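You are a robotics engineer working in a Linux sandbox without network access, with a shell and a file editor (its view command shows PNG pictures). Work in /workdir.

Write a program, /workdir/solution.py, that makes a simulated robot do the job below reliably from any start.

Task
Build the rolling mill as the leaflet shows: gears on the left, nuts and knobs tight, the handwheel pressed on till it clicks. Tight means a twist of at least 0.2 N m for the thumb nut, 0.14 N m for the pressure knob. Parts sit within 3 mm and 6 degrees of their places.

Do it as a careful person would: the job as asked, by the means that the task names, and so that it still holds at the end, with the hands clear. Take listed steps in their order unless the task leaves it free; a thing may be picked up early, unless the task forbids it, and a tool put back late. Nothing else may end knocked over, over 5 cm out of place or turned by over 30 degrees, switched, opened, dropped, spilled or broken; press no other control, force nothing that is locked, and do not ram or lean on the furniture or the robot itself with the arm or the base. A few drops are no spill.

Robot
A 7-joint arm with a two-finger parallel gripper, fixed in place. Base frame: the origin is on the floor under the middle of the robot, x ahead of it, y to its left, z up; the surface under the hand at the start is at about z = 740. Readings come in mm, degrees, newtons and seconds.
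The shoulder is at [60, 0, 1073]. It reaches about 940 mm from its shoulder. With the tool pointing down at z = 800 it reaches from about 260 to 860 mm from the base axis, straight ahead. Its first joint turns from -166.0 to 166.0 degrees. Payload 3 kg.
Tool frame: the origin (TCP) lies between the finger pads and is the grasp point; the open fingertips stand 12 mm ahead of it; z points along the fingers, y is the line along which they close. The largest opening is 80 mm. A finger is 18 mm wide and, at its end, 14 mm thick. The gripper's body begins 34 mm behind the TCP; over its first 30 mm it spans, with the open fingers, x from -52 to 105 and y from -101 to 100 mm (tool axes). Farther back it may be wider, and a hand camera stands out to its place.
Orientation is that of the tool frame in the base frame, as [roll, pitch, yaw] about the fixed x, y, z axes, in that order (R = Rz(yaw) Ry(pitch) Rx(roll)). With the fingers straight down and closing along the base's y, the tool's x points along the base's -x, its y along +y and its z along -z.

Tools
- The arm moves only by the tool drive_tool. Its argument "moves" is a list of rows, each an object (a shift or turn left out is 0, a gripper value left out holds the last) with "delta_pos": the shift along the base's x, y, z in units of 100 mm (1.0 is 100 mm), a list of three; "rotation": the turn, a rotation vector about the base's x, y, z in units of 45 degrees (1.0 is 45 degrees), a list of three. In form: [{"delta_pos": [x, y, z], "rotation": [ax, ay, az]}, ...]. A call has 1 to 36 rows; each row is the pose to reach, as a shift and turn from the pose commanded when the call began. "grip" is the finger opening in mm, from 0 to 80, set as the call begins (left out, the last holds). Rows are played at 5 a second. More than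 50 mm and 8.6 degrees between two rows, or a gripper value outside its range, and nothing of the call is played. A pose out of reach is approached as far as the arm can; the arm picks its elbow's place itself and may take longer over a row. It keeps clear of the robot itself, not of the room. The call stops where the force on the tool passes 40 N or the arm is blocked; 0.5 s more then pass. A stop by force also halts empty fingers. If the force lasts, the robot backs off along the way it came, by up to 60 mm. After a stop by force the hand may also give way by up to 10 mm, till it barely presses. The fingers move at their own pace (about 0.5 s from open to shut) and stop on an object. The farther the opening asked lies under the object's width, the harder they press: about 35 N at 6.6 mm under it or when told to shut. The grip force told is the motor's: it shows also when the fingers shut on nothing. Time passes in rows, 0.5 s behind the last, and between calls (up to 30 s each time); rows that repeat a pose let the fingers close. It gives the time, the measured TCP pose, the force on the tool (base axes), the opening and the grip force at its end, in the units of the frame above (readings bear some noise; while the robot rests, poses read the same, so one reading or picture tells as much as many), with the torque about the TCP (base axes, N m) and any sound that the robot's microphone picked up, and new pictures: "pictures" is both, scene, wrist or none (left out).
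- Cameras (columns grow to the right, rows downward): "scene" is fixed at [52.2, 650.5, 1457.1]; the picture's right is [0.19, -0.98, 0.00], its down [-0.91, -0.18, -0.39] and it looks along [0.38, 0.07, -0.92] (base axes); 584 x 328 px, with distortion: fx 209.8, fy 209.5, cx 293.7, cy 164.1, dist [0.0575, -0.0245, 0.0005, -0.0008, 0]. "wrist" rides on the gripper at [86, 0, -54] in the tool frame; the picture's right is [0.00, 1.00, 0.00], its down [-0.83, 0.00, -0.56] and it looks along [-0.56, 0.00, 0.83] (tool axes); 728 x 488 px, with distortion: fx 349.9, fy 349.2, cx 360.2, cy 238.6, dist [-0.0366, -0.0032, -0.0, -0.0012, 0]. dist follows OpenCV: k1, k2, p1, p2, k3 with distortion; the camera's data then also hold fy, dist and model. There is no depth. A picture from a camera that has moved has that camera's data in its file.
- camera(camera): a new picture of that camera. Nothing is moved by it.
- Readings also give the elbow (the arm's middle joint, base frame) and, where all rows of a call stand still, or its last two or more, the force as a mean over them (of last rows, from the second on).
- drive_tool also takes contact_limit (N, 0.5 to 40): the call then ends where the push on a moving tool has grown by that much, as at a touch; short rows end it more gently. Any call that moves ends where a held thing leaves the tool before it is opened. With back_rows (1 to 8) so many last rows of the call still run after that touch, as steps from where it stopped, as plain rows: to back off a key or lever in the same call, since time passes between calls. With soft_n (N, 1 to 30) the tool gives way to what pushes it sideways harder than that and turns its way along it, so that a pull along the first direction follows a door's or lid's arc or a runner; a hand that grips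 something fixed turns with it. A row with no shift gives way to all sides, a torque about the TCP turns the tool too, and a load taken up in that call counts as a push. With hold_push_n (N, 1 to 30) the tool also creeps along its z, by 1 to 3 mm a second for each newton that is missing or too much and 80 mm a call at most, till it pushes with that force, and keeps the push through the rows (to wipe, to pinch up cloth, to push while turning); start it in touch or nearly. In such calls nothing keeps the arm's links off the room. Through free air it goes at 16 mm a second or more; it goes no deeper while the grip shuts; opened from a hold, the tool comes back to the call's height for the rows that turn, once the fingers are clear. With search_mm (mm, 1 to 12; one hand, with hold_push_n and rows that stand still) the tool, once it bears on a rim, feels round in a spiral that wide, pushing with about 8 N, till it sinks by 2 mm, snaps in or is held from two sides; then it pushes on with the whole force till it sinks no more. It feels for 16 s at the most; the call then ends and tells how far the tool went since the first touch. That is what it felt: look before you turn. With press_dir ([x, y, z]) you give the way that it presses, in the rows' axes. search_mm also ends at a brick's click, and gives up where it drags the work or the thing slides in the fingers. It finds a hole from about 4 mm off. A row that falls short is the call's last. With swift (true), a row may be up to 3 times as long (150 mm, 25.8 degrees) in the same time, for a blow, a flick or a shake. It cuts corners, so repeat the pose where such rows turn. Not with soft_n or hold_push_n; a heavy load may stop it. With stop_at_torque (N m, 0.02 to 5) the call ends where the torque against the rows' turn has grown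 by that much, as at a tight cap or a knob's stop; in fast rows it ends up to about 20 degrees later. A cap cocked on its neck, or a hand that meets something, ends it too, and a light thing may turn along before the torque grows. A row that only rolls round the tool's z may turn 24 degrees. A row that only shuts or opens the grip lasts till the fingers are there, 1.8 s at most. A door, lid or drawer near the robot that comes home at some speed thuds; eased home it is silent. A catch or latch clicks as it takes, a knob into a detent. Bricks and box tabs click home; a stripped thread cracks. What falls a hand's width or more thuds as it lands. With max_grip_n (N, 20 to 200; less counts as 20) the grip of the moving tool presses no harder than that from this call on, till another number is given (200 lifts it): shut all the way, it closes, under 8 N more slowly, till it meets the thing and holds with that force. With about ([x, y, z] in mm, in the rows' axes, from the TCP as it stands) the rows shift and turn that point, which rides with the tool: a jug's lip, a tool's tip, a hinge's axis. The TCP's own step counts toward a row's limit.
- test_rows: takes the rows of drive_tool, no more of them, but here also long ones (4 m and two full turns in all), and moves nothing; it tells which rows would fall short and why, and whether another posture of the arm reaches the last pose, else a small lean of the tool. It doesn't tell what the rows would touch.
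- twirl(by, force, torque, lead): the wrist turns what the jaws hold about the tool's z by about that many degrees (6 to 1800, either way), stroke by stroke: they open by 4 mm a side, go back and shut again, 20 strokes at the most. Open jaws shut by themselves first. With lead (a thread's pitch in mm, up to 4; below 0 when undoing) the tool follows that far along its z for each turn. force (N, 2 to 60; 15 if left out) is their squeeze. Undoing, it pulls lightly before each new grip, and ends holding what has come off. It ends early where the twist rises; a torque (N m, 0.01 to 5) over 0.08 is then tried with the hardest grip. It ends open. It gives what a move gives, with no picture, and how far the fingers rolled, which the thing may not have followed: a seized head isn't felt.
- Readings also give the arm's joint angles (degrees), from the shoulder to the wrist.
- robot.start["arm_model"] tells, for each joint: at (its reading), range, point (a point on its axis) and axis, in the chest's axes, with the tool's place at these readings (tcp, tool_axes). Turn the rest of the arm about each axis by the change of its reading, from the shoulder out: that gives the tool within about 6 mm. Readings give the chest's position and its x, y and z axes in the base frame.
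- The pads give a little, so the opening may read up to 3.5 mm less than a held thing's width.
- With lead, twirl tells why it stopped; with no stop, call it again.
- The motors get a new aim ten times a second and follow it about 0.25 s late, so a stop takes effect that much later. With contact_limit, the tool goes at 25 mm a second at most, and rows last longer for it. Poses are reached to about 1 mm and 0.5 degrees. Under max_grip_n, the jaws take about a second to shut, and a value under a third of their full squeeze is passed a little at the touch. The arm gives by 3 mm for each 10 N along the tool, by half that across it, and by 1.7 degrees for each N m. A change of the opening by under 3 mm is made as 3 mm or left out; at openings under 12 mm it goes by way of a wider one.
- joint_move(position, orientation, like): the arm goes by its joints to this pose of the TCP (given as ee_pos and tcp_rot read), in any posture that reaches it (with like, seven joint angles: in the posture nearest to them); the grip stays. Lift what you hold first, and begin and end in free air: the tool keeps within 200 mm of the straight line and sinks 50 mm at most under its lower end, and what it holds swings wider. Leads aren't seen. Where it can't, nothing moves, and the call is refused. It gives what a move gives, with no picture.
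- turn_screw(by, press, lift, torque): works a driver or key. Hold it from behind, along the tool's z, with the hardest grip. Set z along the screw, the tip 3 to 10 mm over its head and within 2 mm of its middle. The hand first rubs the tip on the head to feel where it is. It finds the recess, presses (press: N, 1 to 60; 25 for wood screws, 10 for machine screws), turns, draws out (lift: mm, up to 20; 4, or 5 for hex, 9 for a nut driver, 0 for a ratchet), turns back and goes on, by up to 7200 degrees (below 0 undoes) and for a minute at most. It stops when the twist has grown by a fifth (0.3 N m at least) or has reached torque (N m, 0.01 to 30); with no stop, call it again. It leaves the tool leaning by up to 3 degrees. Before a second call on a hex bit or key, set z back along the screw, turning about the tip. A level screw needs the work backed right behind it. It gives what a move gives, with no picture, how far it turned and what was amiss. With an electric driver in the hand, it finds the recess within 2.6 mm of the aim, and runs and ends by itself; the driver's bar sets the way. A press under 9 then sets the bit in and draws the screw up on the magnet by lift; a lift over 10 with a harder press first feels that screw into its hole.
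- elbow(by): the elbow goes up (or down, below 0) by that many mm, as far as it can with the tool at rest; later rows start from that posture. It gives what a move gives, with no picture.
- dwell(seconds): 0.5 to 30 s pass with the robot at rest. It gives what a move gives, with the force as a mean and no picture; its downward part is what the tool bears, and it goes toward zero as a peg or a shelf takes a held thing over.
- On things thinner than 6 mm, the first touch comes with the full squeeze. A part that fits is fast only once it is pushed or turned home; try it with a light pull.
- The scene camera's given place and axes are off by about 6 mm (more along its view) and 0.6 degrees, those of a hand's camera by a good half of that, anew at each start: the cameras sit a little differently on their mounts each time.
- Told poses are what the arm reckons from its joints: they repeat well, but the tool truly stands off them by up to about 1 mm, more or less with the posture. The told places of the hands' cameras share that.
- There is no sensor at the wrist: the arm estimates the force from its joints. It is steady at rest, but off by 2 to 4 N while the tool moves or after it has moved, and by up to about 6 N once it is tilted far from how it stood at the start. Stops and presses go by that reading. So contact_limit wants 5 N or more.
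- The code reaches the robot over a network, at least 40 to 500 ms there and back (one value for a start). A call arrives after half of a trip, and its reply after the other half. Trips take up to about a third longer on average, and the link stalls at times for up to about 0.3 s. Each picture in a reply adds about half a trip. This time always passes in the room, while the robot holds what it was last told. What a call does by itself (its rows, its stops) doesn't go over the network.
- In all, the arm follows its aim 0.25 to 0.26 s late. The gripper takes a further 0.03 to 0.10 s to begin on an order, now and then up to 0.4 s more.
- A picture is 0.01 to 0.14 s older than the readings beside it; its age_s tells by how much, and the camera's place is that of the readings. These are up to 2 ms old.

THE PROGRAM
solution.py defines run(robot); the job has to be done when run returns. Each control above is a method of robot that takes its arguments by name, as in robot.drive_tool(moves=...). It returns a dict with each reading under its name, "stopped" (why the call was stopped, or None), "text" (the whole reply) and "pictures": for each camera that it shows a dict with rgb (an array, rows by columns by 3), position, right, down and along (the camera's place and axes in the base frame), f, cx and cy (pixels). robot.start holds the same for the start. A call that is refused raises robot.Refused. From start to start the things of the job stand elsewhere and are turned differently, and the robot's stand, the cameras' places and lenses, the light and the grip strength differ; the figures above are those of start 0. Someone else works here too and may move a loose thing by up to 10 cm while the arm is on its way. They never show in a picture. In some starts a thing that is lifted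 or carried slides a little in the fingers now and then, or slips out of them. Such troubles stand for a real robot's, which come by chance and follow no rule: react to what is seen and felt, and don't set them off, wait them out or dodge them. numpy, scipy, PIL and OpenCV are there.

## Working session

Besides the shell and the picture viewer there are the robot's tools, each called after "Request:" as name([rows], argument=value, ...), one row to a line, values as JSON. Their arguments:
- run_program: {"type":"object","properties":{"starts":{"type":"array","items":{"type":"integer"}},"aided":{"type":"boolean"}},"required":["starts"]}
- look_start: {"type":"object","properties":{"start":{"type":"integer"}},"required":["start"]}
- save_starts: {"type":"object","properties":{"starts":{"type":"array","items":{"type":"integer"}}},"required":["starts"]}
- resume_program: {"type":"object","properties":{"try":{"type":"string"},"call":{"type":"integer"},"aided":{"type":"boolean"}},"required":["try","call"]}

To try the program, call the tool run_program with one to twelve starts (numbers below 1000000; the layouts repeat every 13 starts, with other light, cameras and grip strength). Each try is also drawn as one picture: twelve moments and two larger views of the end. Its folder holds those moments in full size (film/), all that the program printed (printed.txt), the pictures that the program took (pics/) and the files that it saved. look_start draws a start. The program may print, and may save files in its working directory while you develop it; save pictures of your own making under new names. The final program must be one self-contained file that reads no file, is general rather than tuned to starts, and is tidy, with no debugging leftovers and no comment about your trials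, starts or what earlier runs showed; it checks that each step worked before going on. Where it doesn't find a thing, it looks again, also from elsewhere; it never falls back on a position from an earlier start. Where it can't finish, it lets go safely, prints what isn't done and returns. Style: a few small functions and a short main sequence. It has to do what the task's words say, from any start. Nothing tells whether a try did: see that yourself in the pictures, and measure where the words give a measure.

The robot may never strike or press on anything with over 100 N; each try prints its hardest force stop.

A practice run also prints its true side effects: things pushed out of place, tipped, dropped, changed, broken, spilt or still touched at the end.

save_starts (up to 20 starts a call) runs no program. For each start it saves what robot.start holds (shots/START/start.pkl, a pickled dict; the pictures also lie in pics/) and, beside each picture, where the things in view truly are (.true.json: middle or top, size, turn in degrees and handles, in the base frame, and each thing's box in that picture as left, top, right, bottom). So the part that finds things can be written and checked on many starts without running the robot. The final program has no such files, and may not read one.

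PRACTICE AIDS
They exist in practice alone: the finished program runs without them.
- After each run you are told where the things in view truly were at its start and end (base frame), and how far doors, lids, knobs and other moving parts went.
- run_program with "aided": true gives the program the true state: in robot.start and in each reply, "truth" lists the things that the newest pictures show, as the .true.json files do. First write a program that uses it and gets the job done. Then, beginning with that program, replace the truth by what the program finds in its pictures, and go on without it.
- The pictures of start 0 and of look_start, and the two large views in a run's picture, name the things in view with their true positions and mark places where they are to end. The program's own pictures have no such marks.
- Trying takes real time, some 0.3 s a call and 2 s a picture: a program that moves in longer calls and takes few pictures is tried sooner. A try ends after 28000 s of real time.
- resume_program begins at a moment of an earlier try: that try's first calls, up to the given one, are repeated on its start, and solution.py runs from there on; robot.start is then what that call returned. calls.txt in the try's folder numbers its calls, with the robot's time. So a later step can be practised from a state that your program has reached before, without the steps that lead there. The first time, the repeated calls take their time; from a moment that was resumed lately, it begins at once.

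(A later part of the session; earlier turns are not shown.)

```bash
cd /workdir; ls; wc -l src/*; ls runs | tail -30; cat dev/mk.sh
```

```text
dev
old
pics
runs
shots
solution.py
src
start0
  180 src/a_geom.py
  111 src/b_parts.py
  204 src/c_view.py
  246 src/d_bench.py
  229 src/e_arm.py
  264 src/f_ways.py
  271 src/g_grips.py
  201 src/h_job.py
 1706 total
041_start46
041_start62
041_start63
041_start64
041_start65
041_start66
041_start67
041_start68
041_start69
041_start70
041_start71
042_start71
043_start71
044_start46
044_start70
044_start72
044_start73
044_start74
044_start75
044_start76
044_start77
044_start78
044_start79
044_start80
044_start81
045_start46
046_start46
047_start36
048_start46
049_start46
#!/bin/bash
# builds solution.py: sources + the given dev files
cd /workdir; cat src/[a-z]_*.py "$@" > solution.py; python3 -m pyflakes solution.py 2>/dev/null | head; python3 -c "import ast;ast.parse(open('solution.py').read())"
```

```bash
cd /workdir; cat src/g_grips*
```

```text
# ---------------------------------------------------------------- choosing grips and places

Grip = namedtuple("Grip", "tool width cost", defaults=[0])  # the tool's pose in the part's frame, and the width it closes to
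Pick = namedtuple("Pick", "frame grip skew opening")  # the skew turns the hand off the grip; the part turns to suit it
Place = namedtuple("Place", "base seat entry")  # a part's pose in a thing's frame, and how far from there they first touch
ACROSS, ALONG, HOVER = turn(z=90) @ DOWN, turn(z=180) @ DOWN, 45
TAPS = [radius * turn(z=by)[:3, 0] for radius, step in ((0, 360), (1.8, 60), (3.6, 30)) for by in range(0, 360, step)]
GUIDED = dict(short=73, tall=55, black=22, grooved=9, plain=9, bridge=15)  # up to how far over its seat a part is in its guides


def top_grips(height, width, *ways):
    return [Grip(shift(z=height + back) @ way, width, 3 * back) for back in (0, 2, 4, 6) for way in ways]


MOUNTING_GRIPS = {
    "short": top_grips(14, 25, ACROSS), "tall": top_grips(26, 25, ACROSS), "black": top_grips(14, 25, ACROSS),
    "grooved": top_grips(4, 31.8, ALONG, DOWN), "plain": top_grips(4, 31.8, ALONG, DOWN), "bridge": top_grips(26.5, 13.8, ALONG),
    "nut": top_grips(14, 25.3, ALONG), "knob": top_grips(-5, 32.2, ALONG), "wheel": top_grips(27, 23.5, ALONG),
}


def bearing_pinches(height, top):
    return [(shift(z=height / 2) @ ACROSS, 25, 12), (shift(z=top / 2) @ ON_END, top, 12),
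            *((shift(x, 0, height / 2), 40, 9) for x in (-11.1, 11.1))]


# Where else a part can be pinched (along the frame's y), how wide it is there, and how far short the fingers may stay.
PINCHES = {
    "short": bearing_pinches(18, 18), "tall": bearing_pinches(33, 33), "black": bearing_pinches(18, 28),
    "grooved": [(UPRIGHT, 31.8, 6)], "plain": [(UPRIGHT, 31.8, 6)], "bridge": [(shift(z=25), 13.8, 6)],
    "nut": [(shift(z=9), 25.3, 12)], "knob": [(shift(z=-6.3), 32.2, 6), (shift(z=-24.3), 10, 6)], "wheel": [(shift(z=25), 23.5, 6)],
}


@lru_cache
def moving_grips(kind):
    return [Grip(frame @ half @ turn(y=pivot) @ shift(aside, 0, -back), width, 2 * back + 5 * abs(aside) + 8 * number)
            for number, (frame, width, spare) in enumerate(PINCHES[kind]) for half in HALF_TURNS for pivot in range(0, 360, 6)
            for back in range(0, spare + 1, 3) for aside in (0, -6, 6)]


def awkward(tool):
    """A cost for the hand's lean, which counts more where one finger is lower than the other."""
    return angle(tool[:3, 2], DOWNWARD) ** 2 / 40 + 40 * abs(tool[2, 1])


def fits(ways, tool, opening, margin):
    """Whether the open hand can come straight down to the pose."""
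    shapes = hand_shapes(opening)
    return headroom(tool, shapes) > 1 and all(ways.room(shift(z=z) @ tool, shapes) > margin for z in (0, 15, 30))


def clearing(thing, grips):
    """The grips that keep the hand off the table, each with the thing's frame as turned for it and the tool's pose."""
    frames = thing.frame @ np.array(ALIKE[thing.kind])
    for grip in grips:
        tools = frames @ grip.tool
        for i in np.flatnonzero((tools[:, 2, 2] < -0.4) & (abs(tools[:, 2, 1]) < 0.55)):
            if headroom(tools[i], hand_shapes(grip.width + 6)) > 1:
                yield grip, frames[i], tools[i]


def picks(ways, thing, grips, skews=(0,)):
    """The ways to take a thing by one of the grips, the best first, but none that has failed twice."""
    costs = [(grip.cost + awkward(tool) + ways.joints.strain(tool), grip, frame) for grip, frame, tool in clearing(thing, grips)]
    options = [(cost + 2 * abs(skew) + 8 * narrower, frame, grip, skew, more, margin) for cost, grip, frame in costs
               for skew in skews for narrower, (more, margin) in enumerate(((20, 2.2), (12, 2.2), (6, 1.2)))]
    for _, frame, grip, skew, more, margin in sorted(options, key=lambda option: option[0]):
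        pick = Pick(frame, grip, skew, grip.width + more)
        tool = approach(frame, pick)
        if (sum(close_to(tool, failed, 9) for failed in ways.arm.misgrips) < 2 and ways.joints.near(tool)
                and fits(ways, tool, pick.opening, margin) and ways.reaches([shift(z=HOVER) @ tool, tool])):
            yield pick


def approach(frame, pick):
    """The tool's pose for a pick of a part that lies at the frame."""
    tool = frame @ pick.grip.tool
    return pose((turn(z=pick.skew) @ tool)[:3, :3], tool[:3, 3])


def roomy_spots(ways, bench, near):
    """A few free spots on the table that are easy to reach, the best first."""
    mill, axis = bench.one("mill").frame, np.arange(-400, 401.0, 20)
    spots = moved(mill, np.stack(np.meshgrid(axis, axis[axis < 130], 0), -1).reshape(-1, 3))
    spots = spots[(abs(norm((spots - ways.joints.shoulder)[:, :2], axis=1) - 560) < 130) & (bench.table.outside(spots) < -60)]
    cloud = ways.cloud[ways.cloud[:, 2] < TABLE + 140][::5]
    room = np.array([(norm(cloud[:, :2] - spot[:2], axis=1) - 0.6 * (cloud[:, 2] - TABLE)).min() for spot in spots])
    merit, found = np.minimum(room, 75) - 0.04 * norm(spots - near, axis=1), []
    for i in np.argsort(-merit):
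        if room[i] > 32 and len(found) < 4 and all(norm(spots[i] - spot) > 70 for spot in found):
            found.append(spots[i])
    return found


def places(ways, bench, thing, rank):
    """Where the thing could be set down to lie in the way of that rank; a knob stands upright in the holder."""
    holder, mill = bench.one("holder"), bench.one("mill")
    if thing.kind == "knob" and rank == 0:
        seats = [shift(0, y, 55.5) for y in (-35, 35) if holder]
        return [Place(holder, seat @ spin, 11.7) for seat in seats for spin in SPINS
                if all(apart(holder.frame @ seat, knob.frame) > 25 for knob in bench.all("knob") if knob is not thing)]
    rest = resting(thing.kind, RESTS[thing.kind][rank][0])
    return [Place(None, shift(*spot) @ turn(z=heading(mill.frame[:, 0]) + yaw) @ rest, 0)
            for spot in roomy_spots(ways, bench, thing.middle) for yaw in (0, 180, 90, 270, 45, 135, 225, 315)]


def seat_of(place):
    return place.base.frame @ place.seat if place.base else place.seat


def tipped(thing, place, grip):
    """The place, and on the table also those at which the part is let go tipped about the pinch and falls flat."""
    def grounded(by):
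        seat = place.seat @ grip.tool @ turn(y=by) @ inv(grip.tool)
        return shift(z=TABLE - moved(seat, thing.shape.corners)[:, 2].min()) @ seat

    yield 0, place
    for side in () if place.base else (-1, 1):
        for tip in range(12, 49, 12):
            if np.diff([moved(grounded(side * (tip + more)), thing.shape.middle)[2] for more in (0, 10)]) < 0:
                break
            yield tip, place._replace(seat=grounded(side * tip))


def handy_end(thing, place, grip):
    """The cost of letting go of that grip at the place, and the place as tipped for it; None if the hand meets the table."""
    ends = [(awkward(tool) + 3 * tip, each) for tip, each in tipped(thing, place, grip) for tool in [seat_of(each) @ grip.tool]
            if tool[2, 2] < -0.4 and abs(tool[2, 1]) < 0.35 and headroom(tool, hand_shapes(grip.width + 14)) > -2]
    return min(ends, key=lambda end: end[0], default=None)


def place_for(ways, thing, options, grip):
    """The first of the places at which the hand can let go of that grip, or None."""
    for _, place in filter(None, (handy_end(thing, option, grip) for option in options)):
        tool = seat_of(place) @ grip.tool
        if ways.joints.strain(tool) < 6 and fits(ways, shift(z=3) @ tool, grip.width + 14, 3) and ways.reaches([shift(z=HOVER) @ tool, tool]):
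            return place
    return None


def plan_move(arm, bench, thing):
    """A pick and a place that leave the thing lying in a handier way, or at least at a handier spot."""
    ways = Ways(arm, bench)
    takeable = [grip for grip in moving_grips(thing.kind) if next(clearing(thing, [grip]), None)]
    for rank in range(thing.rank + 1):
        options = places(ways, bench, thing, rank)
        ends = [(grip, handy_end(thing, options[0], grip)) for grip in takeable if options]
        grips = [grip._replace(cost=grip.cost + end[0]) for grip, end in ends if end]
        for pick in itertools.islice(picks(ways, thing, grips, (0, -12, 12, -24, 24)), 40):
            place = place_for(ways, thing, options, pick.grip)
            if place:
                return pick, place
    raise Trouble(f"the {NAMES[thing.kind]} lies where the hand cannot take it")


# ---------------------------------------------------------------- taking, carrying and setting down

def take(arm, bench, thing, pick, views):
    """Takes a thing up, after a last look from right above it."""
    thing.frame, tool = pick.frame, approach(pick.frame, pick)
    spread(arm, bench, pick.opening)
    travel(arm, bench, shift(z=HOVER) @ tool, tool)
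    view = arm.look()
    bench.prepare(views + [view], thing)
    frame = fit([view], thing.shape, thing.frame, LEVEL, blurs=(5, 3, 2, 1.5, 1.5))
    if judge([view], thing.shape, frame).paint < 0.4 or apart(frame, thing.frame) > 4:
        raise Trouble(f"the {NAMES[thing.kind]} is no longer where it was")
    thing.frame = fit(views + [view], thing.shape, frame, LEVEL, blurs=(2, 1.5, 1))
    arm.settle(shift(z=HOVER - 10) @ approach(thing.frame, pick))
    arm.misgrips.append(tool)
    if arm.press(DOWNWARD, HOVER - 10, 9, 4) > 2:
        raise Trouble(f"the fingers met something on their way to the {NAMES[thing.kind]}")
    thing.frame = approach(thing.frame, pick) @ inv(pick.grip.tool)
    arm.hold(thing, pick.grip)
    arm.misgrips.clear()
    arm.line(shift(z=30) @ arm.tool, 10)


def check_hold(arm, bench, view):
    """Sees whether the held part has slid down between the fingers, and if so by how much."""
    thing, ways = arm.held, ANY_WAY[[2] if askew(arm.tool, DOWN) < 20 else [0, 2]]
    bench.prepare([view], *bench.things)
    starts = [shift(*slide * way) @ thing.frame for slide in (0, 4, 8, 12) for way in (DOWNWARD, arm.tool[:3, 2])[:len(ways)]]
    frames = [fit([view], thing.shape, frame, ways, arm.tool, (4, 3, 2, 2, 1.5, 1.5)) for frame in starts]
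    merits = [judge([view], thing.shape, frame).merit for frame in frames]
    unslid = max(1, *(merit for merit, frame in zip(merits, frames) if apart(frame, thing.frame) < 3),
                 judge([view], thing.shape, thing.frame).merit)
    if max(merits) > 1.5 * unslid:
        thing.frame = frames[np.argmax(merits)]
        arm.in_hand = inv(arm.tool) @ thing.frame


def depth_left(thing, place):
    return (inv(seat_of(place)) @ thing.frame)[2, 3]


def tap_in(arm, place):
    """Feels for a hole with light taps, since a knob dragged over the rim tilts in the fingers; gives whether it is in."""
    over, rim = arm.tool, place.entry
    for aside in TAPS:
        arm.rise(over[2, 3])
        arm.settle(shift(*aside) @ over)
        arm.press(DOWNWARD, 9.5, 6)
        rim = max(rim, depth_left(arm.held, place))
        if depth_left(arm.held, place) < rim - 1.6:
            return True
    return False


def enter(arm, bench, place):
    """Carries the held part to an opening, lines it up by sight and finds the way in by feel."""
    def tool(lead):
        return seat_of(place) @ shift(z=lead) @ inv(arm.in_hand)

    thing, way = arm.held, -seat_of(place)[:3, 2]
    travel(arm, bench, tool(place.entry + 16), tool(place.entry))
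    check_hold(arm, bench, arm.look())
    arm.settle(tool(place.entry + 3), 10)
    if not (tap_in(arm, place) if thing.kind == "knob" else arm.press(way, 9.5, 9) <= 1 or arm.feel_in(way)):
        arm.line(shift(*-15 * way) @ arm.tool, 10)
        raise Trouble(f"the {NAMES[thing.kind]} did not find its way into the {NAMES[place.base.kind]}")
    lined_up = tool(depth_left(thing, place))
    if apart(lined_up, arm.tool) > 3.5:
        arm.line(lined_up, 2)


def let_go(arm, opening, rise=30):
    arm.release(opening)
    arm.line(shift(z=rise) @ arm.tool, 15)


def set_down(arm, bench, place):
    """Sets the held part on the table or stands it in the holder."""
    thing, seat = arm.held, seat_of(place)
    if place.base:
        enter(arm, bench, place)
    else:
        travel(arm, bench, shift(z=20) @ seat @ inv(arm.in_hand), seat @ inv(arm.in_hand))
    arm.press(DOWNWARD, (thing.frame - seat)[2, 3] + 1.5, 7)
    if place.base and depth_left(thing, place) > place.entry / 2:
        raise Trouble(f"the {NAMES[thing.kind]} did not go into the {NAMES[place.base.kind]}")
    let_go(arm, arm.gap + 14)
    thing.frame = seat


def in_line(thing, seat):
    """Whether a part already stands in the guides that lead down to the seat."""
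    misses = [inv(seat) @ thing.frame @ alike for alike in ALIKE[thing.kind]]
    return any(norm(miss[:2, 3]) < 3 and miss[2, 3] < GUIDED.get(thing.kind, -np.inf) and norm(rotvec(miss)) < 8 for miss in misses)


def fetch(arm, bench, kind, seat):
    """Takes a part of the kind in the grip that mounting needs. One that lies badly is first set down better,
    and one that has fallen into its guides is left there."""
    for _ in range(6):
        thing, views = locate(arm, bench, kind)
        if in_line(thing, bench.one("mill").frame @ seat):
            return thing
        pick = next(picks(Ways(arm, bench), thing, MOUNTING_GRIPS[kind]), None) if thing.rank == 0 else None
        if pick:
            take(arm, bench, thing, pick, views)
            return thing
        if kind == "knob":
            locate(arm, bench, "holder")
        pick, place = plan_move(arm, bench, thing)
        take(arm, bench, thing, pick, views)
        set_down(arm, bench, place)
    raise Trouble(f"the {NAMES[kind]} could not be set down handily")
```

```bash
cd /workdir; cat src/h_job*
```

```text
# ---------------------------------------------------------------- mounting

TOPS = dict(short=18, tall=33, black=28, grooved=16, plain=16, bridge=31.5)  # the heights at which parts are pushed home
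Thread = namedtuple("Thread", "hand top opening")  # the heights of the hand and of the top when tight
THREADS = dict(nut=Thread(16, 15, 34), knob=Thread(-2, 0, 42))
TWIST, TEST_TWIST = 0.32, 0.25  # N m; the torque reading drifts in a long stroke, so short ones tell what is tight
WOUND_BACK, WOUND_UP = -175, 95  # the last joint's angles between which a stroke goes


def mill_place(arm, bench, seat):
    """The held part's place on the mill, turned as suits the arm; one that gets screwed leaves room for a whole stroke."""
    kind, ways = arm.held.kind, Ways(arm, bench)
    options = []
    for number, alike in enumerate(ALIKE[kind] if ALIKE[kind] is SPINS else ALIKE[kind][:1 + (ALIKE[kind] is not ROLLS)]):
        place = Place(bench.one("mill"), seat @ alike, FITTINGS[kind].entry)
        goals = [seat_of(place) @ shift(z=lead) @ inv(arm.in_hand) for lead in (place.entry + 16, 0)]
        chain = ways.joints.posture(goals)
        if chain is not None and ways.hand_room(goals[0]) > 1:
            options.append((abs(chain[0, 6] - WOUND_BACK) if kind in THREADS else number, number, place))
            if kind not in THREADS:
                break
    if not options:
        raise Trouble(f"the arm cannot bring the {NAMES[kind]} to its place")
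    return min(options)[2]


def insert(arm, bench, place):
    """Pushes the held part towards its seat. A thread is started and tried with a light pull; the wheel has to click."""
    thing, fitting, way = arm.held, FITTINGS[arm.held.kind], -seat_of(place)[:3, 2]
    arm.sounds = ""
    enter(arm, bench, place)
    for may_feel in (True, False):
        arm.press(way, min(depth_left(thing, place) + 6, arm.tool[2, 3] - TABLE - fitting.lowest), fitting.force)
        went_in = depth_left(thing, place) < fitting.near and (thing.kind != "wheel" or arm.sounds)
        if went_in or not (may_feel and arm.feel_in(way)):
            break
    if went_in and thing.kind in THREADS:
        stroke(arm, thing, WOUND_UP - arm.angles[6], TWIST)
        went_in = arm.press(-way, 4, 7, 1) > 1.5
    if not went_in:
        arm.line(shift(*(depth_left(thing, place) - place.entry - 10) * way) @ arm.tool, 10)
        raise Trouble(f"the {NAMES[thing.kind]} did not go into its place")


def put_in(arm, bench, kind, seat):
    """Fetches a part and leaves it in its place, though perhaps not yet home."""
    thing = fetch(arm, bench, kind, seat)
    if not arm.held:
        thing.seat = seat
        return thing
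    insert(arm, bench, mill_place(arm, bench, seat))
    thing.seat = seat
    arm.release(arm.gap + 9)
    if kind not in THREADS:
        arm.line(arm.tool @ shift(z=-30), 15)
    return thing


def feel_top(arm, bench, tool, above, gap, force):
    """Comes down with the fingertips towards a pose; gives how much higher than that they are stopped."""
    spread(arm, bench, gap)
    travel(arm, bench, shift(z=above) @ tool, tool)
    arm.settle(shift(z=above) @ tool)
    beyond = 4 + 0.3 * force
    return arm.press(DOWNWARD, above + beyond, force) - beyond


def push_home(arm, bench, thing):
    """Pushes a part down with the fingertips and feels that it is home. A short bearing lies too deep for the hand,
    so one finger reaches into its groove from the side, and leaves it sideways."""
    mill, seat = bench.one("mill").frame, thing.seat
    side, top, above = np.sign(seat[0, 3]), seat[2, 3] + TOPS[thing.kind], thing.frame[2, 3] - TABLE - seat[2, 3] + 8
    if thing.kind == "short":
        tools = [mill @ shift(side * out, -27, top - 1) @ turn(z=90 - 90 * side) @ turn(y=lean) @ DOWN @ shift(9, 0, -12)
                 for lean, out in ((45, 47.5), (40, 50.4), (35, 55), (30, 59.7))]
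        tool = next((tool for tool in tools if Ways(arm, bench).reaches([shift(z=110) @ tool, tool])), tools[-1])
        high = feel_top(arm, bench, tool, above + 2, 40, 32)
        arm.line(shift(*mill[:3, :3] @ (side * 24, 0, 6)) @ arm.tool, 6)
    else:
        way, force = (ACROSS, 32) if side else (ALONG, 15)
        high = feel_top(arm, bench, mill @ shift(seat[0, 3], 0, top + 12) @ way, above, 0, force)
    thing.frame = mill @ shift(z=max(high, 0)) @ seat
    if high < (-9 if side else -5):
        arm.lost = thing
        raise Trouble(f"the {NAMES[thing.kind]} is not in its place")
    if high > 3:
        raise Trouble(f"the {NAMES[thing.kind]} stays {high:.0f} mm above its seat")


def stroke(arm, thing, by, torque):
    """Turns a nut or knob on about its own axis; gives whether it held against the torque."""
    about = (thing.frame - arm.tool)[:3, 3] * (1, 1, 0)
    return "torque" in (arm.roll(by, 18, by / 290, stop_at_torque=torque, about=about.tolist()) or "")


def regrip(arm, thing, thread, axis):
    """Opens, winds the wrist back and takes hold again."""
    arm.release(thread.opening)
    arm.roll(WOUND_BACK - arm.angles[6])
    arm.settle(shift(*axis[:3, 3]) @ shift(z=thread.hand) @ turn(z=heading(-arm.tool[:3, 0])) @ DOWN, 5)
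    if not arm.shut(MOUNTING_GRIPS[thing.kind][0].width):
        arm.lost = thing
        raise Trouble(f"the {NAMES[thing.kind]} is not on its thread")


def tighten(arm, bench, thing):
    """Screws a nut or knob down till it holds against the twist again and again, and feels that it is down."""
    thread, axis = THREADS[thing.kind], bench.one("mill").frame @ thing.seat
    thing.frame = axis
    if norm((arm.tool - axis)[:2, 3]) > 4 or arm.tool[2, 3] > axis[2, 3] + thread.hand + 22:
        spread(arm, bench, thread.opening)
        travel(arm, bench, axis @ shift(z=thread.hand) @ ALONG)
    for _ in range(20):
        regrip(arm, thing, thread, axis)
        tight = stroke(arm, thing, WOUND_UP - arm.angles[6], TWIST) and all(stroke(arm, thing, 24, TEST_TWIST) for _ in range(4))
        if tight:
            break
    let_go(arm, thread.opening, 28)
    top = shift(*axis[:3, 3]) @ shift(z=thread.top + 12) @ turn(z=heading(-arm.tool[:3, 0])) @ DOWN
    high = feel_top(arm, bench, top, 13, 13, 7)
    if high > 2.5 or not tight:
        raise Trouble(f"the {NAMES[thing.kind]} is not yet tight")


def put_away(arm, bench):
    """Sets the held part down in the handiest way that works, or else just as it is held."""
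    thing = arm.held
    for rank in range(len(RESTS[thing.kind])):
        ways = Ways(arm, bench)
        place = place_for(ways, thing, places(ways, bench, thing, rank), Grip(inv(arm.in_hand), arm.gap))
        with contextlib.suppress(Trouble):
            if place:
                set_down(arm, bench, place)
        if not arm.held:
            return
    for spot in roomy_spots(Ways(arm, bench), bench, thing.middle):
        with contextlib.suppress(Trouble):
            travel(arm, bench, pose(arm.tool[:3, :3], spot + (0, 0, 110)))
            break
    arm.press(DOWNWARD, arm.tool[2, 3] - TABLE, 7)
    arm.lost = thing
    let_go(arm, arm.gap + 14)


def recover(arm, bench):
    """Gets the hand free and empty after a trouble, and looks for a part that was lost."""
    arm.rise(min(arm.tool[2, 3] + 40, TABLE + 250))
    if arm.held:
        put_away(arm, bench)
    if arm.lost:
        lost, arm.lost = arm.lost, None
        bench.drop(lost)
        bench.fallen.add(lost.kind)
        spread(arm, bench, 80)
        bench.update(look_around(arm, bench, np.r_[lost.middle[:2], TABLE + 40], 4, 300))


def persist(arm, bench, action, failure):
    """Does something, and takes it up again after a trouble."""
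    for attempt in range(12):
        try:
            if attempt:
                recover(arm, bench)
            return action()
        except Trouble as trouble:
            print(f"Trying again: {trouble}.")
    raise Stuck(failure)


def mount(arm, bench, kind, seat):
    """Does one of the leaflet's steps, or what is left of it."""
    thing = next((thing for thing in bench.all(kind) if thing.seat is seat), None) or put_in(arm, bench, kind, seat)
    if kind in THREADS:
        tighten(arm, bench, thing)
    elif kind in TOPS:
        push_home(arm, bench, thing)


def withdraw(arm, bench):
    """Leaves the hand empty and well above the work."""
    arm.lost = None
    recover(arm, bench)
    arm.rise(TABLE + 260)


def run(robot):
    arm, bench, steps = Arm(robot), Bench(), list(STEPS)
    try:
        persist(arm, bench, lambda: take_stock(arm, bench), "the mill's base could not be made out")
        for kind, seat in STEPS:
            persist(arm, bench, lambda: mount(arm, bench, kind, seat), f"the {NAMES[kind]} could not be mounted")
            del steps[0]
        print("The rolling mill is built.")
    except Stuck as reason:
        print(f"Stopped: {reason}. Not mounted: {', '.join(NAMES[kind] for kind, _ in steps)}.")
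    try:
        persist(arm, bench, lambda: withdraw(arm, bench), "the hand could not be freed")
    except Stuck as reason:
        print(f"Stopped: {reason}.")
```

```bash
cd /workdir; dev/mk.sh; cat src/e_arm*
```

```text
# ---------------------------------------------------------------- the arm

DOWN = turn(y=180)  # fingers down, the camera on the side of -x and looking towards +x
DOWNWARD = DOWN[:3, 2]
LENS = shift(86, 0, -54) @ turn(y=-34.2)  # the hand camera in the tool's frame, looking along its z
HAND = Shape([Block(*([(x * thick, y * 102, z) for x, y in SQUARE] for thick, z in ((19, -34), (31, -60))), PAPER),
              box(PAPER, 62, 204, -105, -60), box(PAPER, 25, 32, -85, -49, -39.5), box(PAPER, 56, 20, -98, -75, 53),
              box(BLACK, 45, 45, -25, 1).at(LENS), rod(PAPER, 104, -235, -105)])


class Joints:
    """The arm's kinematics, from the model that the robot gives."""

    def __init__(self, start):
        model = start["arm_model"]
        chest = pose(np.array(start["chest axes"]).T, start["chest position"])
        self.zero, self.limits = np.array(model["at"], float), np.array(model["range"], float)
        self.points, self.axes = moved(chest, model["point"]), unit(np.array(model["axis"]) @ chest[:3, :3].T)
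        self.tool = chest @ pose(np.array(model["tool_axes"]).T, model["tcp"])
        self.shoulder = self.points[0]

    def forward(self, angles):
        """The tool's pose, and each joint's place and axis."""
        frame, points, axes = np.eye(4), [], []
        for point, axis, by in zip(self.points, self.axes, np.radians(angles - self.zero)):
            points.append(frame[:3, :3] @ point + frame[:3, 3])
            axes.append(frame[:3, :3] @ axis)
            rotation = cv2.Rodrigues(axis * by)[0]
            frame = frame @ pose(rotation, point - rotation @ point)
        return frame @ self.tool, np.array(points), np.array(axes)

    def solve(self, goal, angles):
        """Angles near the given ones that reach the goal with the third joint left as it is, or None."""
        angles, others = np.array(angles, float), [0, 1, 3, 4, 5, 6]
        for _ in range(25):
            tool, points, axes = self.forward(angles)
            miss = np.r_[(goal[:3, 3] - tool[:3, 3]) / 300, cv2.Rodrigues(goal[:3, :3] @ tool[:3, :3].T)[0].ravel()]
            if norm(miss) < 2e-3:
                return angles
            jacobian = np.c_[np.cross(axes, tool[:3, 3] - points) / 300, axes][others].T
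            step = np.linalg.solve(jacobian.T @ jacobian + 1e-3 * np.eye(6), jacobian.T @ miss)
            angles[others] += np.degrees(step) / max(1, 2 * abs(step).max())
        return None

    def follow(self, angles, goals):
        """The angles at each of the goals in turn; None if one is out of reach."""
        chain = [angles]
        for goal in goals:
            chain.append(self.solve(goal, chain[-1]))
            if chain[-1] is None:
                return None
        return np.array(chain[1:])

    def slack(self, chain):
        """How far the angles stay from the joints' limits, from a stretched elbow and from a straight wrist, which would flip."""
        return min((chain - self.limits[:, 0]).min(), (self.limits[:, 1] - chain).min(), chain[:, 3].min() - 38, chain[:, 5].min() - 10)

    def span(self, goal):
        """How far the goal puts the wrist from the shoulder."""
        return norm(goal[:3, 3] - 207 * goal[:3, 2] - self.shoulder)

    def near(self, goal):
        return self.span(goal) < 805

    def strain(self, goal):
        """A cost for a goal that winds the last joint far from the middle of its range, or folds the arm tightly."""
        winding = (heading(goal[:3, 3] - self.shoulder) - heading(-goal[:3, 0]) - self.limits[6].mean() + 180) % 360 - 180
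        return abs(winding / 80) ** 3 + max(0, 350 - self.span(goal)) / 2

    def posture(self, goals):
        """Elbow-up angles for goals that follow each other, or None."""
        if not all(map(self.near, goals)):
            return None
        bearing, roll_middle = heading(goals[0][:3, 3] - self.shoulder), self.limits[6].mean()
        best, best_cost = None, np.inf
        for swing in (0, 25, -25, 50, -50, 75, -75):
            chain = self.follow([bearing - swing, 20, swing, 115, 0, 55, bearing - heading(-goals[0][:3, 0])], goals)
            if chain is not None and abs(np.diff(chain, axis=0)).max(initial=0) < 90:
                chain[:, 6] -= 360 * round((chain[:, 6].mean() - roll_middle) / 360)
                cost = abs(swing) + 6 * max(0, 12 - self.slack(chain))
                if self.slack(chain) > 3 and cost < best_cost:
                    best, best_cost = chain, cost
            if best_cost <= abs(swing) + 25:
                break
        return best


class Arm:
    """The robot's controls, and what it holds."""

    def __init__(self, robot):
        self.robot, self.joints, self.mount = robot, Joints(robot.start), np.eye(4)
        self.held, self.lost, self.in_hand, self.held_gap = None, None, np.eye(4), 0.0
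        self.sounds, self.misgrips = "", []
        self.note(robot.start)

    def note(self, reply):
        """Takes in the readings; gives why the call was stopped, or None."""
        self.reply, self.gap, self.force = reply, reply["finger_gap"], np.array(reply["contact_force"])
        self.tool = pose(Rotation.from_euler("xyz", reply["tcp_rot"], degrees=True).as_matrix(), reply["ee_pos"])
        self.angles, self.sounds = np.array(reply["joint angles"], float), self.sounds + str(reply.get("heard") or "")
        if self.held:
            self.held.frame = self.tool @ self.in_hand
            if self.gap < self.held_gap - 5:
                self.lost, self.held = self.held, None
                raise Trouble(f"the {NAMES[self.lost.kind]} slipped out of the fingers")
        return reply["stopped"]

    def call(self, control, **arguments):
        try:
            return self.note(getattr(self.robot, control)(**arguments))
        except self.robot.Refused as refusal:
            raise Trouble(refusal) from None

    def drive(self, way, spin, count, **options):
        """Shifts and turns the tool in so many even rows; gives why it stopped short, or None."""
        for first in range(0, count, 34):
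            parts = np.arange(1, min(34, count - first) + 1) / count
            rows = [{"delta_pos": (way * part / 100).tolist(), "rotation": (spin * part / 45).tolist()} for part in parts]
            stopped = self.call("drive_tool", moves=rows + rows[-1:], **options)
            if stopped:
                return stopped
        return None

    def line(self, goal, step=30, **options):
        way, spin = goal[:3, 3] - self.tool[:3, 3], rotvec(goal @ inv(self.tool))
        return self.drive(way, spin, int(max(norm(way) / step, norm(spin) / 8)) + 1, **options)

    @property
    def strayed(self):
        """Whether the wrist has flipped, or the elbow has swung far aside (which matters more when it leans back)."""
        return abs(self.angles[4]) > 110 or self.angles[5] < 0 or abs(self.angles[2]) > (45 if self.angles[1] < -25 else 80)

    def at(self, goal, within):
        return close_to(goal, self.tool, within)

    def trace(self, goals):
        """Takes the tool through poses that lie a row apart; gives whether it got through."""
        for first in range(0, len(goals), 20):
            stretch = goals[max(first - 1, 0):first + 20]
            rows = [{"delta_pos": ((goal - self.tool)[:3, 3] / 100).tolist(), "rotation": (rotvec(goal @ inv(self.tool)) / 45).tolist()}
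                    for goal in stretch]
            stopped = self.call("drive_tool", moves=rows + rows[-1:])
            if "force" in (stopped or ""):
                raise Trouble(stopped)
            if not self.at(stretch[-1], 6):
                return False
        return True

    def settle(self, goal, step=30):
        """Moves straight to the goal and takes out what is left of the miss."""
        for _ in range(2):
            stopped = not self.at(goal, 0.5) and self.line(goal, step)
            if stopped:
                raise Trouble(stopped)
        if not self.at(goal, 4):
            raise Trouble("the arm falls short")

    def press(self, way, distance, limit, step=2.0):
        """Pushes on along the way, till the force against the tool reaches the limit, and eases off; gives the distance left."""
        start, rest, left = self.tool[:3, 3], self.force, distance
        for _ in range(6):
            spare, before = limit - (rest - self.force) @ way, left
            if spare < 4 or left < 0.6:
                break
            stopped = self.drive(way * left, np.zeros(3), int(left / step) + 1, contact_limit=float(np.clip(spare, 5, 38)))
            left = distance - (self.tool[:3, 3] - start) @ way
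            if stopped and before - left < 1:
                break
        push = (rest - self.force) @ way
        if push > 7:
            self.drive(-way * 0.25 * push, np.zeros(3), 2)
        return left

    def feel_in(self, way):
        """Feels round on the rim of an opening; gives whether the held thing is in it."""
        start = self.tool
        stopped = self.call("drive_tool", moves=[{}] * 3, hold_push_n=8, search_mm=4, press_dir=way.tolist())
        return "two sides" in (stopped or "") or (self.tool - start)[:3, 3] @ way > 2

    def rise(self, height):
        """Goes straight up to the height, or as near to it as the joints allow."""
        before = -np.inf
        while before + 5 < self.tool[2, 3] < height - 1:
            before = self.tool[2, 3]
            self.line(shift(z=height - before) @ self.tool)

    def roll(self, by, step=24, sink=0.0, **options):
        return self.drive(self.tool[:3, 2] * sink, self.tool[:3, 2] * by, int(abs(by) / step) + 1, **options)

    def swing(self, goal, angles):
        """Goes to a pose by the joints, in the posture nearest to the angles; gives why it did not get there, or None."""
        yaw = heading(goal[:3, 0])
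        level = turn(z=-yaw) @ goal
        tilts = [heading((level[1, 1], -level[1, 2])), heading((level[0, 0], -level[2, 0])), yaw]
        try:
            return self.note(self.robot.joint_move(position=goal[:3, 3].tolist(), orientation=tilts, like=angles.tolist()))
        except self.robot.Refused as refusal:
            return str(refusal)

    def grip(self, gap):
        self.call("drive_tool", moves=[{}] * 3, grip=float(min(gap, 80)))

    def shut(self, width):
        """Shuts the fingers and gives whether they hold something of that width; if not, they open again."""
        opening = self.gap
        self.grip(0)
        if abs(self.gap - width) < 2.5:
            return True
        self.grip(opening)
        return False

    def hold(self, thing, grip):
        """Shuts the fingers on a thing, which they draw into their middle."""
        if not self.shut(grip.width):
            raise Trouble(f"the fingers did not close on the {NAMES[thing.kind]}")
        miss = inv(self.tool) @ thing.frame @ grip.tool
        self.in_hand = shift(miss[0, 3], 0, miss[2, 3]) @ turn(y=rotvec(miss)[1]) @ inv(grip.tool)
        self.held, self.held_gap = thing, self.gap

    def release(self, gap):
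        self.held = None
        self.grip(gap)

    def look(self):
        reply = self.robot.camera(camera="wrist")
        return View(reply["pictures"]["wrist"], self.mount, self.tool, self.gap)
```

```bash
cd /workdir; cat src/f_ways*
```

```text
# ---------------------------------------------------------------- free ways, and places to look from

def raised(frame, height):
    return shift(z=max(0.0, height - frame[2, 3])) @ frame


def aimed(target, bearing, lean, distance):
    """The tool's pose that has the camera look at the target, along the bearing and `lean` off straight down."""
    return shift(*target) @ turn(z=bearing) @ turn(y=-lean) @ DOWN @ shift(z=-distance) @ inv(LENS)


def polar(tool):
    """A pose as its bearing, reach and height from the robot's foot, two angles of lean, and its roll."""
    local = turn(z=-heading(tool[:3, 3])) @ tool
    lean = unit(np.cross(DOWNWARD, local[:3, 2])) * angle(DOWNWARD, local[:3, 2])
    return np.r_[heading(tool[:3, 3]), local[0, 3], local[2, 3], lean[:2], heading((inv(turn(*lean) @ DOWN) @ local)[:, 0])]


def arc(start, end, roll):
    """Poses a row apart that lead round the robot from start to end, while the tool rolls by about `roll`."""
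    def poses(count):
        return [turn(z=bearing) @ shift(reach, 0, height) @ turn(x, y) @ DOWN @ turn(z=z)
                for bearing, reach, height, x, y, z in np.linspace(first, last, count + 1)]

    first, last = polar(start), polar(end)
    last[5] += 360 * round((first[5] + roll - last[5]) / 360)
    rough = poses(12)
    return poses(int(12 * max(max(apart(a, b) / 40, norm(rotvec(a @ inv(b))) / 7.2) for a, b in zip(rough, rough[1:]))) + 1)[1:]


def hand_shapes(gap):
    return [(finger_shape(round(gap)), np.eye(4)), (HAND, np.eye(4))]


def headroom(tool, shapes):
    """How far the shapes that ride on the tool stay above the table."""
    return min((shape.corners @ (tool[2] @ frame)[:3]).min() + (tool[2] @ frame)[3] for shape, frame in shapes) - TABLE


class Ways:
    """Tells where the hand and the arm have room among the things known just now."""

    def __init__(self, arm, bench):
        self.arm, self.joints = arm, arm.joints
        self.cloud = np.vstack([np.zeros((0, 3))] + [moved(thing.frame, thing.shape.skin)
                                                     for thing in bench.things if thing is not arm.held])
        self.load = hand_shapes(arm.gap) + ([(arm.held.shape, arm.in_hand)] if arm.held else [])

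    def room(self, tool, shapes):
        """The gap that the shapes which ride on the tool leave to the things; the hand's body counts as 3 mm stouter."""
        local = moved(inv(tool), self.cloud[abs(self.cloud - tool[:3, 3]).max(1) < 260])
        return min(shape.room(moved(inv(frame), local), 30) - 3 * (shape is HAND) for shape, frame in shapes)

    def hand_room(self, tool):
        return min(headroom(tool, self.load), self.room(tool, self.load))

    def arm_room(self, angles):
        """The gap that the forearm and the wrist leave to the table and the things."""
        points = self.joints.forward(angles)[1]
        balls = np.vstack([np.linspace(points[3], points[4], 8), (points[4] + points[6]) / 2])
        tall = self.cloud[self.cloud[:, 2] > balls[:, 2].min() - 110]
        return min(balls[:, 2].min() - TABLE, norm(tall[:, None] - balls, axis=2).min(initial=1e3)) - 58

    def reaches(self, goals):
        chain = self.joints.posture(goals)
        return chain is not None and min(map(self.arm_room, chain)) > 0

    def route(self, goals):
        """The lowest height at which the way to the first goal is free, and a posture there that serves
        the other goals too. None if there is none."""
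        arm, goal = self.arm, goals[0]
        for height in TABLE + np.array([0, 60, 85, 110, 140, 170, 200, 240, 280, 330, 390]):
            start, end = raised(arm.tool, height), raised(goal, height)
            chain = self.joints.posture([end, *goals]) if min(self.hand_room(start), self.hand_room(end)) > 14 else None
            if chain is None or self.arm_room(chain[0]) < 20:
                continue
            path = arc(start, end, chain[0, 6] - arm.angles[6])
            halves = [pose(a[:3, :3], (a + b)[:3, 3] / 2) for a, b in zip(path, [start] + path)]
            if all(self.hand_room(tool) > 13 for tool in path + halves):
                return height, chain[0]
        return None


def unhook(arm):
    """Frees an arm that is caught behind the robot's mast: it turns away from the mast and reaches up over it."""
    away = arm.angles + (35 * np.sign(arm.tool[1, 3]), 0, 0, 0, 0, 0, 0)
    upright = np.r_[away[0], -30, away[2], 45, away[4], 100, away[6]]
    for angles in (away, (away + upright) / 2, upright):
        arm.swing(arm.joints.forward(angles)[0], angles)


def unwind(arm, roll):
    """Brings the arm by its joints into a plain posture high above the table, with the last joint near `roll`, if it can."""
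    arm.rise(TABLE + 330)
    bearing = heading(arm.tool[:3, 3] - arm.joints.shoulder)
    for reach, more in ((480, 0), (540, -30)) if arm.tool[2, 3] > TABLE + 240 else ():
        home = (shift(*arm.joints.shoulder[:2], TABLE + 370) @ turn(z=np.clip(bearing, -45, 75) + more) @ shift(reach)
                @ turn(z=-np.clip(roll, -170, 80)) @ DOWN)
        if not arm.swing(home, arm.joints.posture([home])[0]):
            return
        if abs(bearing) > 95 and not more:
            unhook(arm)


def travel(arm, bench, *goals):
    """Goes to the first goal through free air. An arm whose elbow has strayed, or which falls short, is unwound."""
    def route():
        found = Ways(arm, bench).route(goals)
        if found is None:
            raise Trouble("no free way leads there")
        return found

    height, posture = route()
    for wound in (arm.strayed, True):
        if wound:
            unwind(arm, posture[6])
            height, posture = route()
        arm.rise(height)
        if arm.trace(arc(arm.tool, raised(goals[0], height), posture[6] - arm.angles[6])):
            stopped = not arm.at(goals[0], 3) and arm.line(goals[0])
            if stopped:
                raise Trouble(stopped)
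            if arm.at(goals[0], 5):
                return
    raise Trouble("the arm falls short")


def spread(arm, bench, gap):
    """Sets the empty fingers to an opening, after rising to where there is room for that."""
    ways, gaps = Ways(arm, bench), np.linspace(arm.gap, min(gap, 80), 3)
    if abs(gaps[2] - gaps[0]) > 1.5:
        rise = next(z for z in range(0, 600, 15) if all(ways.room(shift(z=z) @ arm.tool, hand_shapes(each)) > 6 for each in gaps))
        if rise:
            arm.line(shift(z=rise) @ arm.tool)
        arm.grip(gap)


def look_around(arm, bench, target, count, distance=240, about=None):
    """Pictures of a place from directions well apart, in which little hides it (or the thing that it is about)."""
    ways, views = Ways(arm, bench), []
    marks = moved(about.frame, about.shape.skin[::7]) if about else target + np.c_[15 * SQUARE, [0] * 4]
    bearing, others = heading(target - arm.joints.shoulder), [thing for thing in bench.things if thing is not about]
    options = []
    for turned, lean, farther in itertools.product(range(0, 360, 45), (8, 32, 48), (0, 90)):
        tool = aimed(target, bearing + turned, lean, distance + farther)
        eye = moved(tool, LENS[:3, 3])
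        if arm.joints.near(tool) and ways.hand_room(tool) > 25:
            hidden = np.any([each.shape.hides(moved(inv(each.frame), marks), moved(inv(each.frame), eye)) for each in others] +
                            [np.zeros(len(marks))], 0).mean()
            options.append((tool, eye, -100 * hidden - 0.4 * (abs(lean - 32) + farther) - 0.03 * norm(rotvec(tool @ inv(arm.tool)))
                            - arm.joints.strain(tool)))
    while options and len(views) < count:
        spread = [min([60] + [angle(eye - target, view.eye - target) for view in views]) for _, eye, _ in options]
        tool, _, _ = options.pop(int(np.argmax([option[2] + more for option, more in zip(options, spread)])))
        if ways.route([tool]):
            travel(arm, bench, tool)
            views.append(arm.look())
    return views


# ---------------------------------------------------------------- taking stock

def overlook(arm, bench, targets, distance, turned=180):
    """Pictures from straight above those of the targets that the hand gets to."""
    views = []
    for target in targets:
        ways, bearing = Ways(arm, bench), heading(target - arm.joints.shoulder)
        for more, lean in ((turned, 0), (180, -15), (180, 15), (180, -30)):
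            tool = aimed(target, bearing + more, lean, distance)
            if ways.hand_room(tool) > 25 and ways.route([tool]):
                travel(arm, bench, tool)
                views.append(arm.look())
                break
    return views


def find_mill(arm, bench):
    """Looks over the table from high up for the mill's base and the leaflet."""
    unwind(arm, -170)
    spread(arm, bench, 80)
    views, foot = [], shift(*arm.joints.shoulder[:2], TABLE)
    for reach, bearings in ((560, (85, 55, 25, -5)), (660, (100, 70, 40, 10, -20, -50))):
        views += overlook(arm, bench, [moved(foot @ turn(z=bearing), (reach, 0, 0)) for bearing in bearings], 480)
        bench.table = find_table(views)
        bench.search(views, ["mill"])
        if bench.one("mill"):
            break
    mill = bench.one("mill")
    if not mill:
        raise Trouble("the mill's base was not found")
    mill.frame = shift(*mill.frame[:2, 3], TABLE) @ turn(z=heading(mill.frame[:, 0]))
    bench.note_leaflet(views)
    return views


def true_camera(arm, bench, views):
    """Fits the mill's base and the camera's mount together, from all sides and from where the hand will work."""
    mill = bench.one("mill")
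    around, close = look_around(arm, bench, mill.middle, 4, 280, mill), []
    for yaw in range(0, 360, 90):
        tool = mill.frame @ turn(z=yaw) @ shift(-15, 0, 175) @ DOWN
        if Ways(arm, bench).route([tool]):
            travel(arm, bench, tool)
            close.append(arm.look())
    if len(around) < 3:
        raise Trouble("the hand does not get round the mill's base")
    bench.prepare(views + around + close, mill)
    mill.frame = np.mean([view.cover(mill.shape, mill.frame, 30)[0] for view in around], 0)
    used = around + showing_views(views, mill.middle)
    for more, blurs in (([], (10, 8, 8, 6, 6, 6, 4, 4, 3, 2, 2, 2)), (close, (6, 4, 4, 3, 3, 2, 2, 1.5, 1.5, 1, 1, 1))):
        for view in more:
            view.mount = around[0].mount
        mill.frame = fit(used + more, mill.shape, mill.frame, LEVEL, blurs=blurs, calibrate=True)
    if judge(around, mill.shape, mill.frame).edges < 0.45:
        raise Trouble("the camera could not be trued on the mill's base")
    arm.mount = around[0].mount
    for view in views:
        view.mount = arm.mount
    return around


def survey(arm, bench, earlier=(), turned=180):
    """Looks over the table round the mill, and finds what is missing."""
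    mill = bench.one("mill").frame
    places = [(-270, -110), (-270, 90), (0, 110), (290, 130), (290, -110), (0, -170)]
    views = overlook(arm, bench, [moved(mill, (x, y, 0)) for x, y in places], 360, turned)
    if earlier:
        bench.table = find_table(views + earlier)
        bench.note_leaflet(views + earlier)
    bench.search(views + list(earlier), COUNTS)
    return views


def take_stock(arm, bench):
    bench.things = []
    views = find_mill(arm, bench)
    survey(arm, bench, views + true_camera(arm, bench, views))


def locate(arm, bench, kind):
    """A loose part of the kind, as it shows from near by just now, and those views."""
    turns, mill = [180, 90, 270], bench.one("mill")
    spread(arm, bench, 80)
    for _ in range(9):
        doubtful = [thing for thing in bench.loose(*lookalikes(kind)) if len(bench.all(thing.kind)) > COUNTS[thing.kind]]
        known = sorted(bench.loose(kind), key=lambda thing: (not thing.perched, thing.rank, apart(thing.frame, mill.frame))) or doubtful
        if not known and not turns:
            break
        if not known:
            survey(arm, bench, turned=turns.pop(0))
            if kind in bench.missing():
                bench.update(look_around(arm, bench, mill.middle, 5, 270))
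            continue
        spot = known[0].middle
        views = look_around(arm, bench, spot, 2 + known[0].perched, 210, known[0])
        thing = bench.review(views, known[0])
        bench.update(views)
        if thing and thing.kind == kind:
            return thing, views
        if not thing and kind in bench.missing():
            bench.update(look_around(arm, bench, spot, 2, 380))
    raise Stuck(f"no {NAMES[kind]} was found")
```

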